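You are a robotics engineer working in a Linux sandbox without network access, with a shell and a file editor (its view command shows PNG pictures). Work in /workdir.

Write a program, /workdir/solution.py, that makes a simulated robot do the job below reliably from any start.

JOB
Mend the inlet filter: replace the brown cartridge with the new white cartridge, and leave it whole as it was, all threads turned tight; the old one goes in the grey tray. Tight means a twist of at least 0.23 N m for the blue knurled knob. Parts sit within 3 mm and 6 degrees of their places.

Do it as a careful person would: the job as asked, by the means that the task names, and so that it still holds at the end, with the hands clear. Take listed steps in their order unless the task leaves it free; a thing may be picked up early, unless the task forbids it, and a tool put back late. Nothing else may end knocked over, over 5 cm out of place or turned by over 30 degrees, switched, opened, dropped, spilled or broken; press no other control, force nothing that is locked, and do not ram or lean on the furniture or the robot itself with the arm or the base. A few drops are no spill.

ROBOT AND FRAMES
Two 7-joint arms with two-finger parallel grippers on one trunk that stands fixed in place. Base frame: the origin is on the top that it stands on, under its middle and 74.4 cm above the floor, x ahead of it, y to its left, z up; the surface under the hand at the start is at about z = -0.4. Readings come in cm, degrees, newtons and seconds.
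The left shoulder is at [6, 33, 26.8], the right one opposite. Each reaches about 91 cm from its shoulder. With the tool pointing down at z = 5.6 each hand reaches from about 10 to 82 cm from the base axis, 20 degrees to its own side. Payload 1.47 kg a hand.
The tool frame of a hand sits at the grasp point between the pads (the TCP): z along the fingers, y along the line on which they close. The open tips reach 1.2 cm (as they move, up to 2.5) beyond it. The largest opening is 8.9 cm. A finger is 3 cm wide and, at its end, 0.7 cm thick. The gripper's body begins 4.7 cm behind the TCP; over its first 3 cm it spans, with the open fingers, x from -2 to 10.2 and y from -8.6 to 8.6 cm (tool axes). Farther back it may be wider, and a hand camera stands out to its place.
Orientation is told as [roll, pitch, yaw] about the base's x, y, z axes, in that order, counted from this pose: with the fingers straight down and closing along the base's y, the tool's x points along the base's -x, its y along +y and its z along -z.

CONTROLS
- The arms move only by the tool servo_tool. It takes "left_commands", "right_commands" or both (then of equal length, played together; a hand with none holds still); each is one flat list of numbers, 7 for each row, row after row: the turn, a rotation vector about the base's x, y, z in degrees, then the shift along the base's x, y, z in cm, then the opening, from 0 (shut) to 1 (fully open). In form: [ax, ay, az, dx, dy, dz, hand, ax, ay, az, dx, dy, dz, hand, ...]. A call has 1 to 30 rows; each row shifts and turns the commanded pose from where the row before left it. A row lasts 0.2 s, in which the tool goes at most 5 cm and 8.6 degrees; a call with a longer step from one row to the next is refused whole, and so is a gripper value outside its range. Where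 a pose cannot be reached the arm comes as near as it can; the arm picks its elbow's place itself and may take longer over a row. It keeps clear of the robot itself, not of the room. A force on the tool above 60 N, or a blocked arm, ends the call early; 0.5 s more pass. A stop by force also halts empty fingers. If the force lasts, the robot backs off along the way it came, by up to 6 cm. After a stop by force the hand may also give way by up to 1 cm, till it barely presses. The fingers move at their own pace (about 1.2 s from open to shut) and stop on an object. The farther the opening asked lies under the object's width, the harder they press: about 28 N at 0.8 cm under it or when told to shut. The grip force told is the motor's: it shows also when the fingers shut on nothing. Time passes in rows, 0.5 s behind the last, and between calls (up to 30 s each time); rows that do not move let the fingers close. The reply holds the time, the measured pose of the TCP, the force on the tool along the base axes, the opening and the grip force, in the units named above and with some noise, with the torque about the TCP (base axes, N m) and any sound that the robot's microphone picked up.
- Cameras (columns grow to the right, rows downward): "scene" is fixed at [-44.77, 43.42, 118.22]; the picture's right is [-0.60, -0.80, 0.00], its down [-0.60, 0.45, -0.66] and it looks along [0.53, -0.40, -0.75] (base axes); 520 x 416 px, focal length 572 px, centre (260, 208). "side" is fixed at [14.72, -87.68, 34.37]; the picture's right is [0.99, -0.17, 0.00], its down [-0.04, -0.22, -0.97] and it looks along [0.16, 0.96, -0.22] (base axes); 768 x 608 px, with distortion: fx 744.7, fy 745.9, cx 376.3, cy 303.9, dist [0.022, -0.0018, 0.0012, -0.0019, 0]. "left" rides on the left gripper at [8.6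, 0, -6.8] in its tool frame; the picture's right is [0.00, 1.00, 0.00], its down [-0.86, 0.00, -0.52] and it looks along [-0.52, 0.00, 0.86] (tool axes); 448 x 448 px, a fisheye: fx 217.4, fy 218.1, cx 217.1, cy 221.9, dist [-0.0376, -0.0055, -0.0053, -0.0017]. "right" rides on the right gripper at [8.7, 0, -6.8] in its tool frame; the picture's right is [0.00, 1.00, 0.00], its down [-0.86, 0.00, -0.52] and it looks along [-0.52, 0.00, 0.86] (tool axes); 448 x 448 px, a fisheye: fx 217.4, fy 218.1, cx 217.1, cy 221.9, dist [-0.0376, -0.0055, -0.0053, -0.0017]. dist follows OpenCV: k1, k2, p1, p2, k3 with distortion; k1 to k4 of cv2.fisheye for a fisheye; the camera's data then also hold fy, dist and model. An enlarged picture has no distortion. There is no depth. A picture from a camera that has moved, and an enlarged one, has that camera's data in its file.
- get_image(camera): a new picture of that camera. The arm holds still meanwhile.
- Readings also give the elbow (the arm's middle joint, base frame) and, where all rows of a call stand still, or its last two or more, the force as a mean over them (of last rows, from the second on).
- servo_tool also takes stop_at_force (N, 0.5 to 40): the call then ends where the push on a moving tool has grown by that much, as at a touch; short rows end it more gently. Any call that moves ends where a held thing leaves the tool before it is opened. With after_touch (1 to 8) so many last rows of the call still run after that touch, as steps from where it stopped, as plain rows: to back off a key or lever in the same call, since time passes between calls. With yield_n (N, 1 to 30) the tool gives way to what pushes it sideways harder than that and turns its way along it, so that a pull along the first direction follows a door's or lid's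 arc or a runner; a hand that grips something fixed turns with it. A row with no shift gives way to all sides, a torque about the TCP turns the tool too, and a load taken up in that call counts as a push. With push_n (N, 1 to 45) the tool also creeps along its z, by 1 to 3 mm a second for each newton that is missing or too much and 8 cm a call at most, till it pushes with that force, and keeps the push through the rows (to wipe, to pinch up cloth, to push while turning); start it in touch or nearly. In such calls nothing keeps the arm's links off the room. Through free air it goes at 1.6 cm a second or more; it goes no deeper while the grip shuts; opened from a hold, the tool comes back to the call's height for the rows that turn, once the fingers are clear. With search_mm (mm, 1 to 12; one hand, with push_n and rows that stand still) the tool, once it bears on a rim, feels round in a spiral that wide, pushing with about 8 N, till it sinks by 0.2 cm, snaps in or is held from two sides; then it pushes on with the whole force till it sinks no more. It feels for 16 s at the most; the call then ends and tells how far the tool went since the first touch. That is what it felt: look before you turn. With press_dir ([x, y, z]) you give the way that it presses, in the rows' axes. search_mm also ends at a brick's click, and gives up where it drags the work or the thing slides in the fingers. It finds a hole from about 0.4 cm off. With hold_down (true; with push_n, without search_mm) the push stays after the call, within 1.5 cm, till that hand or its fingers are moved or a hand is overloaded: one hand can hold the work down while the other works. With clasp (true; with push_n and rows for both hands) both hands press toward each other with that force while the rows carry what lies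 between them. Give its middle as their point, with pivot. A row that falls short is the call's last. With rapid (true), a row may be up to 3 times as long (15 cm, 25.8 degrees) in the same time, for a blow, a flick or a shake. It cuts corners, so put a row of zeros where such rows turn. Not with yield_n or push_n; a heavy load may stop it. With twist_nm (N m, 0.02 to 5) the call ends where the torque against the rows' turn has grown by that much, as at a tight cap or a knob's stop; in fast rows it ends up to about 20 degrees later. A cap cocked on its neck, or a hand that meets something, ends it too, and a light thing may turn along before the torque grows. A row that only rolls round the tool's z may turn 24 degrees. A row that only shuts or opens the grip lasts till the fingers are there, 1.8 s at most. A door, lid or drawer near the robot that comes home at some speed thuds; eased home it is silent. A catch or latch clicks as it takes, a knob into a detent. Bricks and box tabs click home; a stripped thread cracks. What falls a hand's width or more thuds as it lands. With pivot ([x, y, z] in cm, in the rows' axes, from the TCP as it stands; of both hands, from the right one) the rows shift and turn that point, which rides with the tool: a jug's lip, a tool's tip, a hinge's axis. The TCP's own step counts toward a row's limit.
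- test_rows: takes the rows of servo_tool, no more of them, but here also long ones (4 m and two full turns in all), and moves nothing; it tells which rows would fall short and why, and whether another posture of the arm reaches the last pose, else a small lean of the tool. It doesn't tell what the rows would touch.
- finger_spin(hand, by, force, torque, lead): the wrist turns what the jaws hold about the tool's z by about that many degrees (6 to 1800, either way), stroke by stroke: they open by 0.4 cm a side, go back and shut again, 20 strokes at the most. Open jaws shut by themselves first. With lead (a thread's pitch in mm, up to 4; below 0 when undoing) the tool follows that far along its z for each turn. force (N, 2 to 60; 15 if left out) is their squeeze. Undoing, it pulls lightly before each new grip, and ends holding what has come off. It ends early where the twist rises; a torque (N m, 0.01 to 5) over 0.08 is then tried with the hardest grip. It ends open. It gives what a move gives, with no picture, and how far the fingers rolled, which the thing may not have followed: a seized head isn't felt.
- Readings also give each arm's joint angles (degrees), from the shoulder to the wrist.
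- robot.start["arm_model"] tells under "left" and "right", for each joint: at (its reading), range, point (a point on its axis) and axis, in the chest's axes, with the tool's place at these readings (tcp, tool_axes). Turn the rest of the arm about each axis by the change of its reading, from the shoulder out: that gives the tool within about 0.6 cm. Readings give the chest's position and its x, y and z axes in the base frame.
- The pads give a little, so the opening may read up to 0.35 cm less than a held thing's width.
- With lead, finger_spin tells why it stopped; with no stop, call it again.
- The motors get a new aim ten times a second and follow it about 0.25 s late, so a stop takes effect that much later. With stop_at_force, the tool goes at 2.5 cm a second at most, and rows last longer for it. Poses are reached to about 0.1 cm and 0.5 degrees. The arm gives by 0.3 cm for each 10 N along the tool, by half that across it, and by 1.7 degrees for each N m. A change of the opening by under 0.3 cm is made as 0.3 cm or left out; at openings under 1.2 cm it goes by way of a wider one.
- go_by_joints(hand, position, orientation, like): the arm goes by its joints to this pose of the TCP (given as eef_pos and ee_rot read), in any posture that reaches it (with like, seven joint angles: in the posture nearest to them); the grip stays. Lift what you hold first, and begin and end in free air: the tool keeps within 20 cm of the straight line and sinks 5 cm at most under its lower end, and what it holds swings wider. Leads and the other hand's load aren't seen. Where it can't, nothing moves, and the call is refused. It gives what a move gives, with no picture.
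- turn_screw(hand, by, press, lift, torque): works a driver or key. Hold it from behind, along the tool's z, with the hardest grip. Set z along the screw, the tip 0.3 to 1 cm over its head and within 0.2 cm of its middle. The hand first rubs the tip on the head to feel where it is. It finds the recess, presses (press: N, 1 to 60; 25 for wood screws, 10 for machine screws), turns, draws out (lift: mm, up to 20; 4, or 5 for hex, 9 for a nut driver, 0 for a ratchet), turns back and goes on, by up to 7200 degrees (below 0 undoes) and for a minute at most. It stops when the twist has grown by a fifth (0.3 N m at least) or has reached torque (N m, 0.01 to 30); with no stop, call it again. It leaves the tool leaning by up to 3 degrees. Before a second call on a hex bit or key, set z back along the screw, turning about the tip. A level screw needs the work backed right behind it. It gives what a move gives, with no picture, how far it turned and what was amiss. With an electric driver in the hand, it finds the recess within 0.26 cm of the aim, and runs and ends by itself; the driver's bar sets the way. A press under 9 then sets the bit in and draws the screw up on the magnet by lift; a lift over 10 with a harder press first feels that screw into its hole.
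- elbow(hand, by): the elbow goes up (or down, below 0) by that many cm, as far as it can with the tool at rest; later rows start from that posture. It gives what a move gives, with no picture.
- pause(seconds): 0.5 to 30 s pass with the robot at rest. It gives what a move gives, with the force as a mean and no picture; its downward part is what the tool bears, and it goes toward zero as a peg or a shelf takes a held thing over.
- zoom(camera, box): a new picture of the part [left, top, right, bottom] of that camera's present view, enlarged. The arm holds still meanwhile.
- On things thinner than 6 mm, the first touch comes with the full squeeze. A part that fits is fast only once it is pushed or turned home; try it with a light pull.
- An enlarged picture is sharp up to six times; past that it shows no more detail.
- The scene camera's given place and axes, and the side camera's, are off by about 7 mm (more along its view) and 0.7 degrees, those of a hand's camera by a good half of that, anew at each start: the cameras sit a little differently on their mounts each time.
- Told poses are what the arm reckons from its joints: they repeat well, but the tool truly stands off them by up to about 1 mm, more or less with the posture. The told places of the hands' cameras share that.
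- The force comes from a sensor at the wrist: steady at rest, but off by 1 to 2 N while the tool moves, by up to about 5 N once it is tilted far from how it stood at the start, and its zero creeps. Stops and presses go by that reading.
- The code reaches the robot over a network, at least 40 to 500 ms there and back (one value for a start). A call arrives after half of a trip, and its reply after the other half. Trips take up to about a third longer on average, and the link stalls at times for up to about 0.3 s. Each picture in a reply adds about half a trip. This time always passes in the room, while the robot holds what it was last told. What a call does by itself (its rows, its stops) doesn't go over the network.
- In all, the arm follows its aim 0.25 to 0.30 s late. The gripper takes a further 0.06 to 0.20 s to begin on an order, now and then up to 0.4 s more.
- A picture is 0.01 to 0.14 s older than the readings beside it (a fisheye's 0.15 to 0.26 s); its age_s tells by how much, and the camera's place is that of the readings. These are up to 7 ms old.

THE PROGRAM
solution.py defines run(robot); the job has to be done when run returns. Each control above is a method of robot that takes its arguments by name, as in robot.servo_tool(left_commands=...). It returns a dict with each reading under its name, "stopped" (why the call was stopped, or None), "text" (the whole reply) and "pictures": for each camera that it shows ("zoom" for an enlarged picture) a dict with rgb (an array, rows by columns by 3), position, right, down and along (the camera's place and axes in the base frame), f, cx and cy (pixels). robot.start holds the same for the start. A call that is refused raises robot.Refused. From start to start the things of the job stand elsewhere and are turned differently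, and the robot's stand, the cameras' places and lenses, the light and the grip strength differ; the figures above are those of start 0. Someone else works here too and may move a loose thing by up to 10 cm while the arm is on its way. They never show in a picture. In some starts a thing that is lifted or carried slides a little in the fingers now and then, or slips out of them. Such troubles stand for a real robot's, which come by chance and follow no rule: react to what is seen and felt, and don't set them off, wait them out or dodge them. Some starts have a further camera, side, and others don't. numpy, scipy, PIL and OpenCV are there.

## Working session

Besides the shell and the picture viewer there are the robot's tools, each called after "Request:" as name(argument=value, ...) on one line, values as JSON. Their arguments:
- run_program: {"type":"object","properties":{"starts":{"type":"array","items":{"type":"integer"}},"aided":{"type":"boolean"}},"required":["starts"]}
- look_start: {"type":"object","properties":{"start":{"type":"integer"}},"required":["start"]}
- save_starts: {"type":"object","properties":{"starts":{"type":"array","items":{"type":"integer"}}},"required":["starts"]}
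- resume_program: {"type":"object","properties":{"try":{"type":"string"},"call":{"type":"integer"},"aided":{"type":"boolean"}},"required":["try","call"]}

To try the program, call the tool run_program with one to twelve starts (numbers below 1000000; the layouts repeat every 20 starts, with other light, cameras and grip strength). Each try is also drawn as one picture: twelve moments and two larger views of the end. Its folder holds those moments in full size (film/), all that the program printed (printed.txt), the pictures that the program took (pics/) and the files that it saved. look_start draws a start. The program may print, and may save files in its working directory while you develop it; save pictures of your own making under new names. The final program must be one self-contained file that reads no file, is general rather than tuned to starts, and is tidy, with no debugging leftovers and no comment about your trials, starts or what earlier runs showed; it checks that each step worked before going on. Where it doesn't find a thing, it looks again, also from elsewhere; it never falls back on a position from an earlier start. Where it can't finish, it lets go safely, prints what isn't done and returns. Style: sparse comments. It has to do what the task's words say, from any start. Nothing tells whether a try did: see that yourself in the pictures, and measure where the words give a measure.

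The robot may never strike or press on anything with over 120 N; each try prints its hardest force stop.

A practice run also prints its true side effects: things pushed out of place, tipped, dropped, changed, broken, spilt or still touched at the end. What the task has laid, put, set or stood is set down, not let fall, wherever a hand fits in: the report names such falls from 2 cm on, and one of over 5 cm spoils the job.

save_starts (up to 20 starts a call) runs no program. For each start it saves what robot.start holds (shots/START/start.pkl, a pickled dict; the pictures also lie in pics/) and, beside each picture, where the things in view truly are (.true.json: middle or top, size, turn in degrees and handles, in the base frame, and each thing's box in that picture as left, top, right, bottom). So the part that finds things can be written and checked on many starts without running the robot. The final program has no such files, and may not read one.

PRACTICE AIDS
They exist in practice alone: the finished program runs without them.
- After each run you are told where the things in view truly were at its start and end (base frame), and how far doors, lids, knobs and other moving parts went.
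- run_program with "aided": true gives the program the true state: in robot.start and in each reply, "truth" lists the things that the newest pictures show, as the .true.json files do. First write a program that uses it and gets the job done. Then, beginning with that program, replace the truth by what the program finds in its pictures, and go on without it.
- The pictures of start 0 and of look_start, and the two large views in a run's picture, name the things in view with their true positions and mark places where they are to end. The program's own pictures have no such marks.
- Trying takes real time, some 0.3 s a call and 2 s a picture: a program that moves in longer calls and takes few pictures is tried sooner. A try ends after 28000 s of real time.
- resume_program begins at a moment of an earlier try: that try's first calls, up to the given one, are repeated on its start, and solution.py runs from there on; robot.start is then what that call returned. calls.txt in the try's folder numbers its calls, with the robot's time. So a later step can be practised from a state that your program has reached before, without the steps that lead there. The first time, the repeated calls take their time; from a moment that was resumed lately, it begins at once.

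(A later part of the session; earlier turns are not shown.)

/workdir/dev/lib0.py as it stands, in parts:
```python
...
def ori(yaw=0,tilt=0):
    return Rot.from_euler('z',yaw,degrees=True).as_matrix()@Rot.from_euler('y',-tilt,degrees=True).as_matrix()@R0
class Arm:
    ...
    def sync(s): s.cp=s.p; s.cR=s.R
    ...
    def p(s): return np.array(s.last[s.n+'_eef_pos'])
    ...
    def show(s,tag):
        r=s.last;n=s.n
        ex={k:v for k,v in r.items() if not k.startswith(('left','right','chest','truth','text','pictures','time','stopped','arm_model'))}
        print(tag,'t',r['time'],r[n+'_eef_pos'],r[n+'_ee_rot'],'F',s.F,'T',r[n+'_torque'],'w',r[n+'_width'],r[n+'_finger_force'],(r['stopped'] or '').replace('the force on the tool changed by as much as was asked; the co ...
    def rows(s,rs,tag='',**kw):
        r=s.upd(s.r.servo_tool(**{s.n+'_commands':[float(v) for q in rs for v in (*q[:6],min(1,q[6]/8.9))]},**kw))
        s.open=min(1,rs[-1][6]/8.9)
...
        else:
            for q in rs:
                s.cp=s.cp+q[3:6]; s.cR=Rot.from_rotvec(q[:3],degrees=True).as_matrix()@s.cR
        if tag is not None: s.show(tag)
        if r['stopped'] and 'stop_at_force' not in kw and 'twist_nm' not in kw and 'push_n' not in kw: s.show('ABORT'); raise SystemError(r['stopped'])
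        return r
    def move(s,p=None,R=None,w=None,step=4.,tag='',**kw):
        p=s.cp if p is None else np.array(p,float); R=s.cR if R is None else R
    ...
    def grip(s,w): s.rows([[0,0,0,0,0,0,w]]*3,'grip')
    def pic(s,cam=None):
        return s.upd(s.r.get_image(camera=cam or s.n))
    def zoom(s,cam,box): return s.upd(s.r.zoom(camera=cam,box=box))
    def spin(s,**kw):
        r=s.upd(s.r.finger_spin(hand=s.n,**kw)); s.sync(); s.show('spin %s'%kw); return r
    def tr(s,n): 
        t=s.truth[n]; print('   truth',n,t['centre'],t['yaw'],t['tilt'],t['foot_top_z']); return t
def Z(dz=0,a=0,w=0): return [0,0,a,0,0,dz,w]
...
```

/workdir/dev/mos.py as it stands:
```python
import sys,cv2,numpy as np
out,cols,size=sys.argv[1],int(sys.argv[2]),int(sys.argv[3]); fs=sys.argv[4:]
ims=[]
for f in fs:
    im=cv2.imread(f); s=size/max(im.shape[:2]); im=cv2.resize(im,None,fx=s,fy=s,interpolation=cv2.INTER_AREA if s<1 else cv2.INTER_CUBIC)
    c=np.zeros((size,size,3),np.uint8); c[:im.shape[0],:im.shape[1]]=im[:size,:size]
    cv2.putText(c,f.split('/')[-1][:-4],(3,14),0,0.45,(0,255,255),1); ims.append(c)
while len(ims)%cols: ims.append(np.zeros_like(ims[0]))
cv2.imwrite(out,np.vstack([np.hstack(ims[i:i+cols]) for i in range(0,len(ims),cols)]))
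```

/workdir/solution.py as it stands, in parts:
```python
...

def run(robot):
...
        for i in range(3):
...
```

View /workdir/dev/m.png

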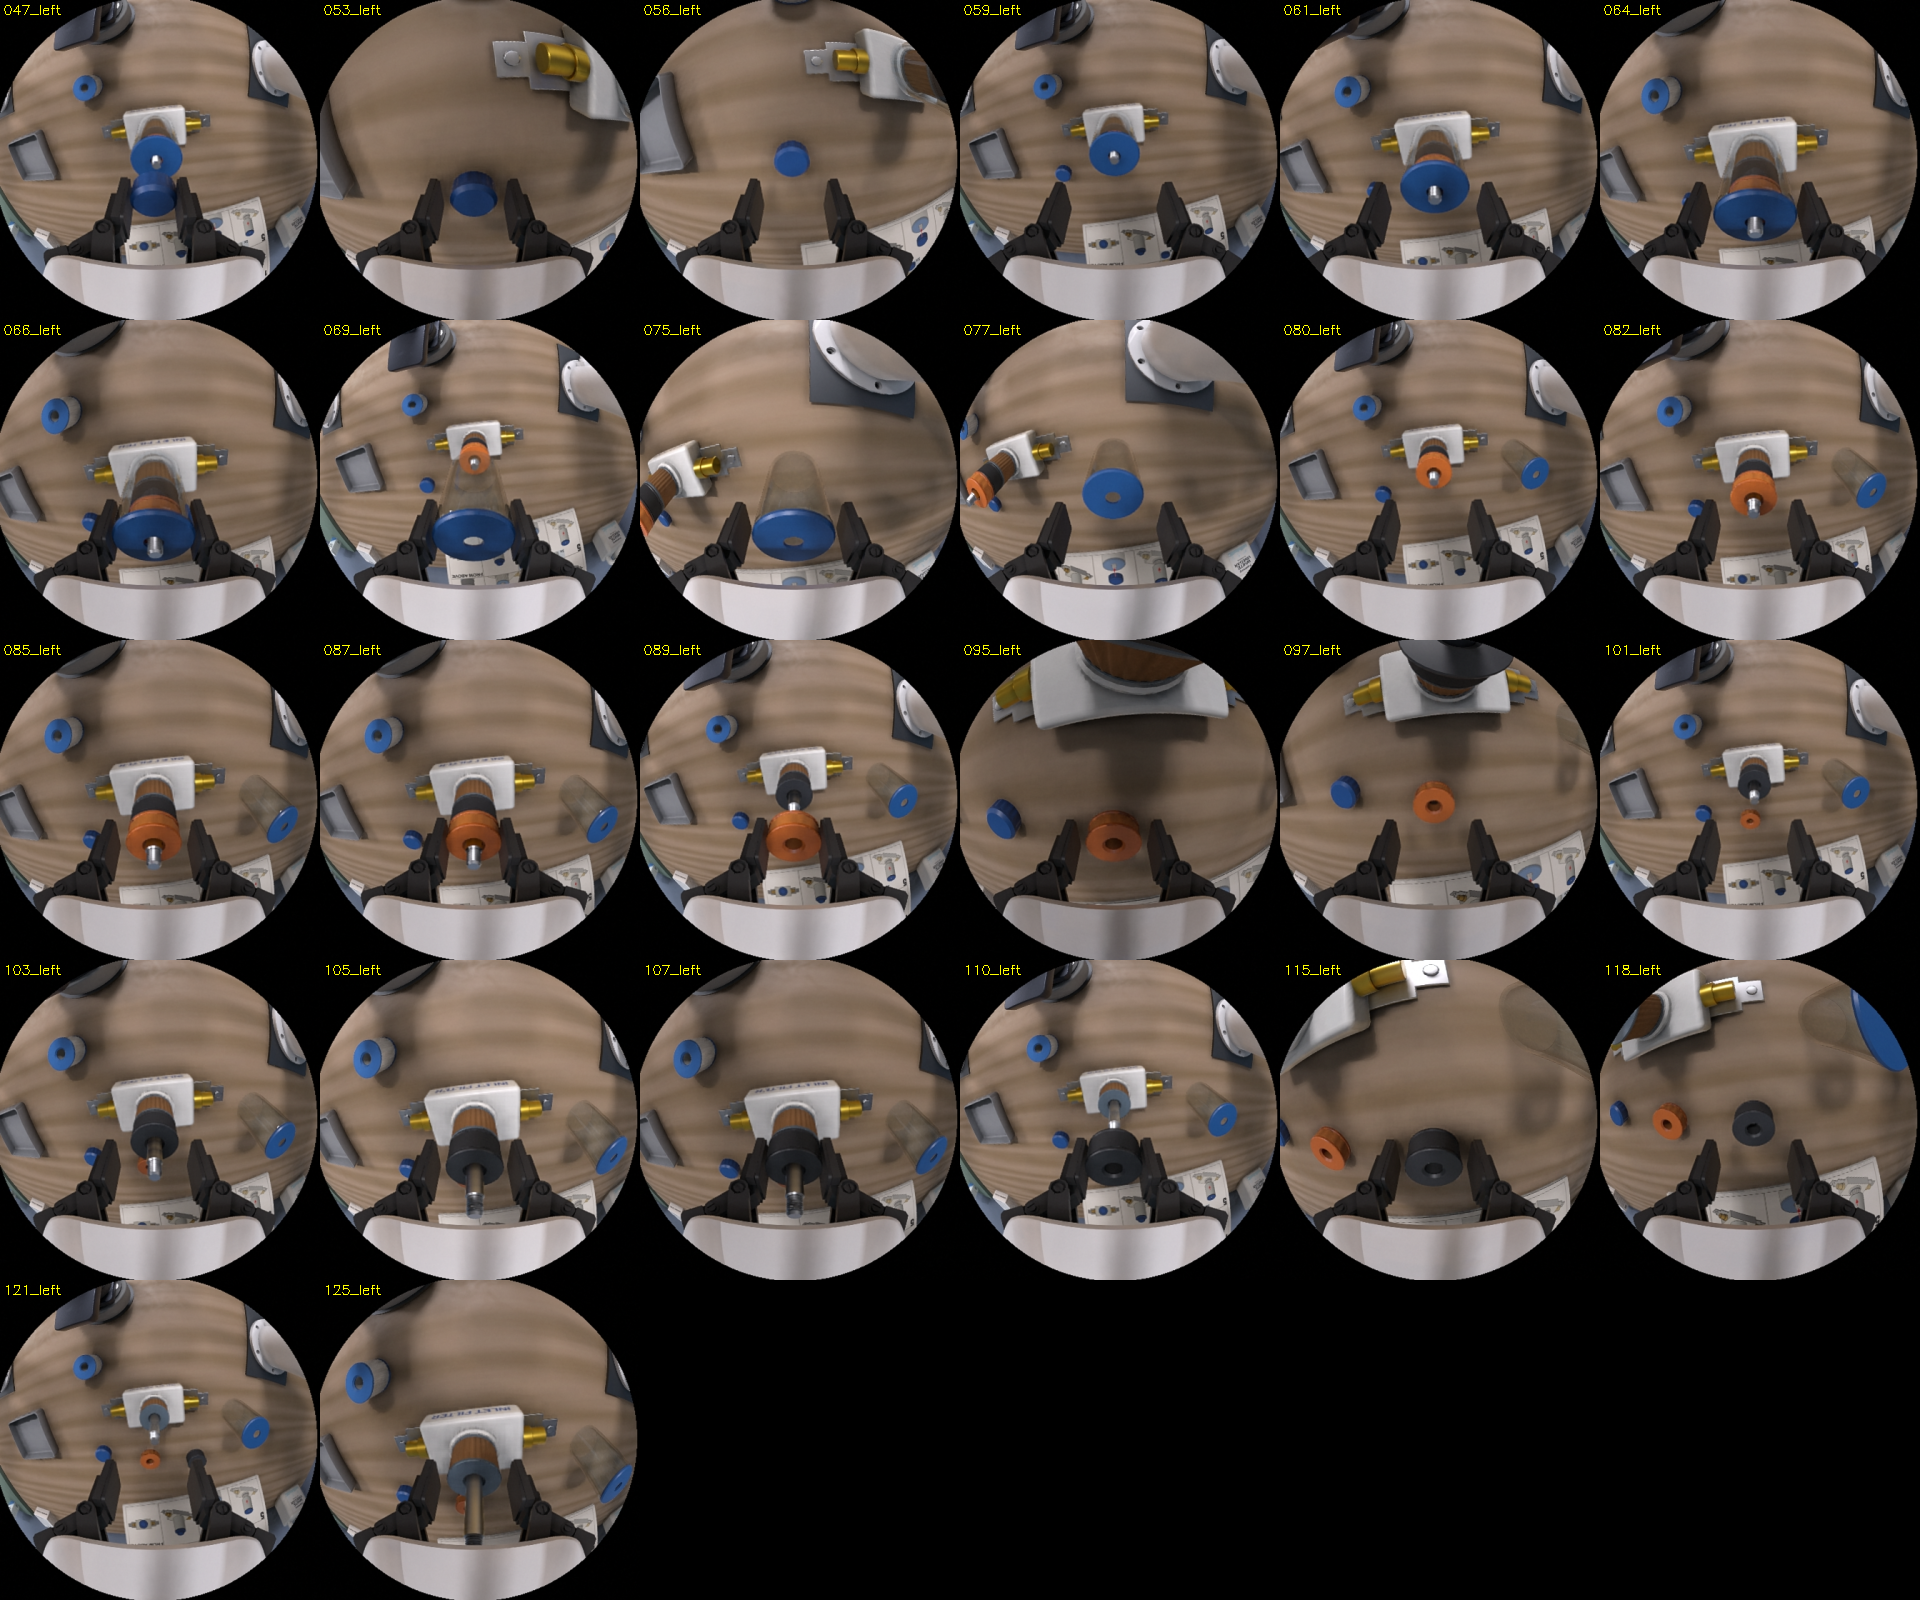

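View /workdir/dev/m2.png

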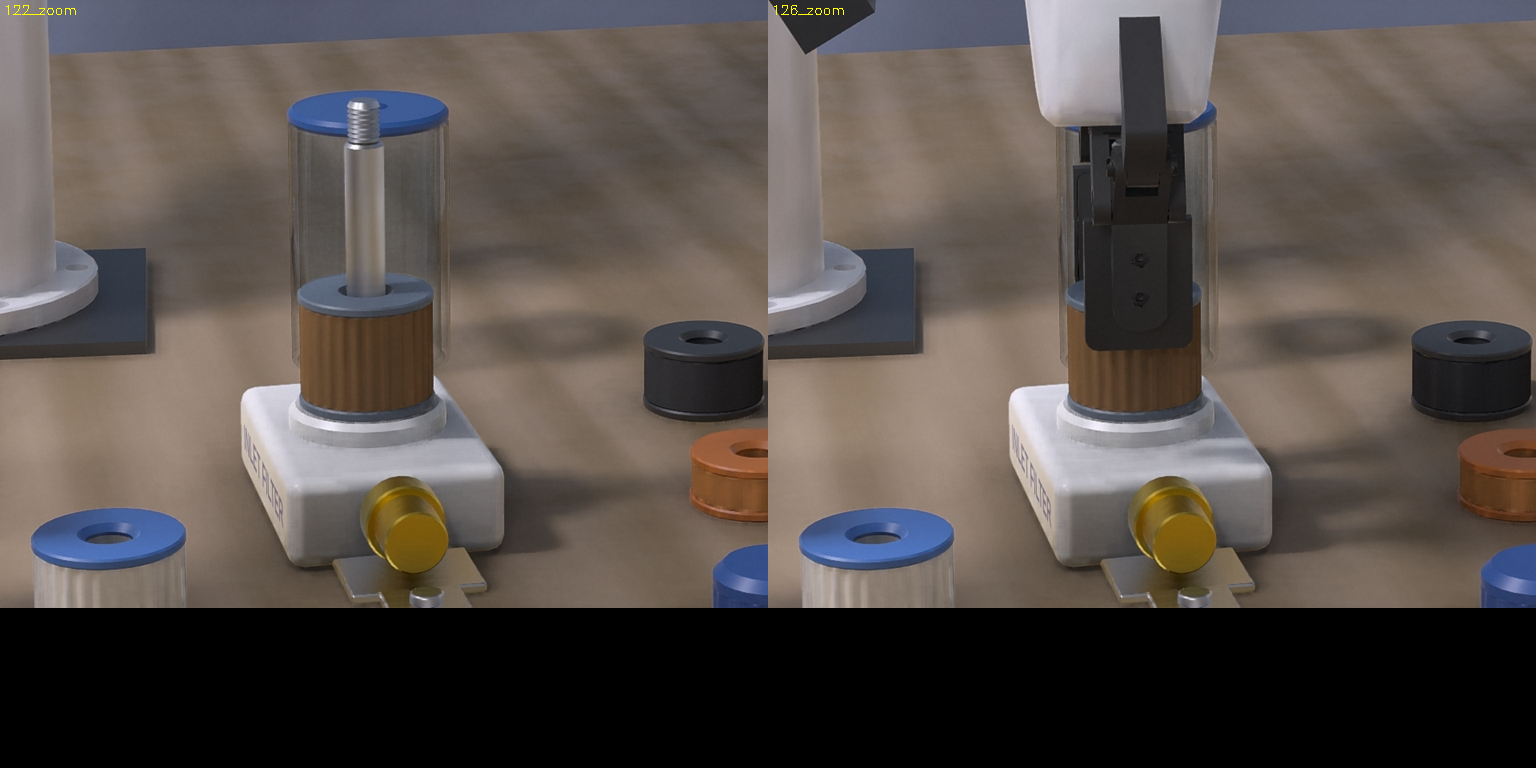

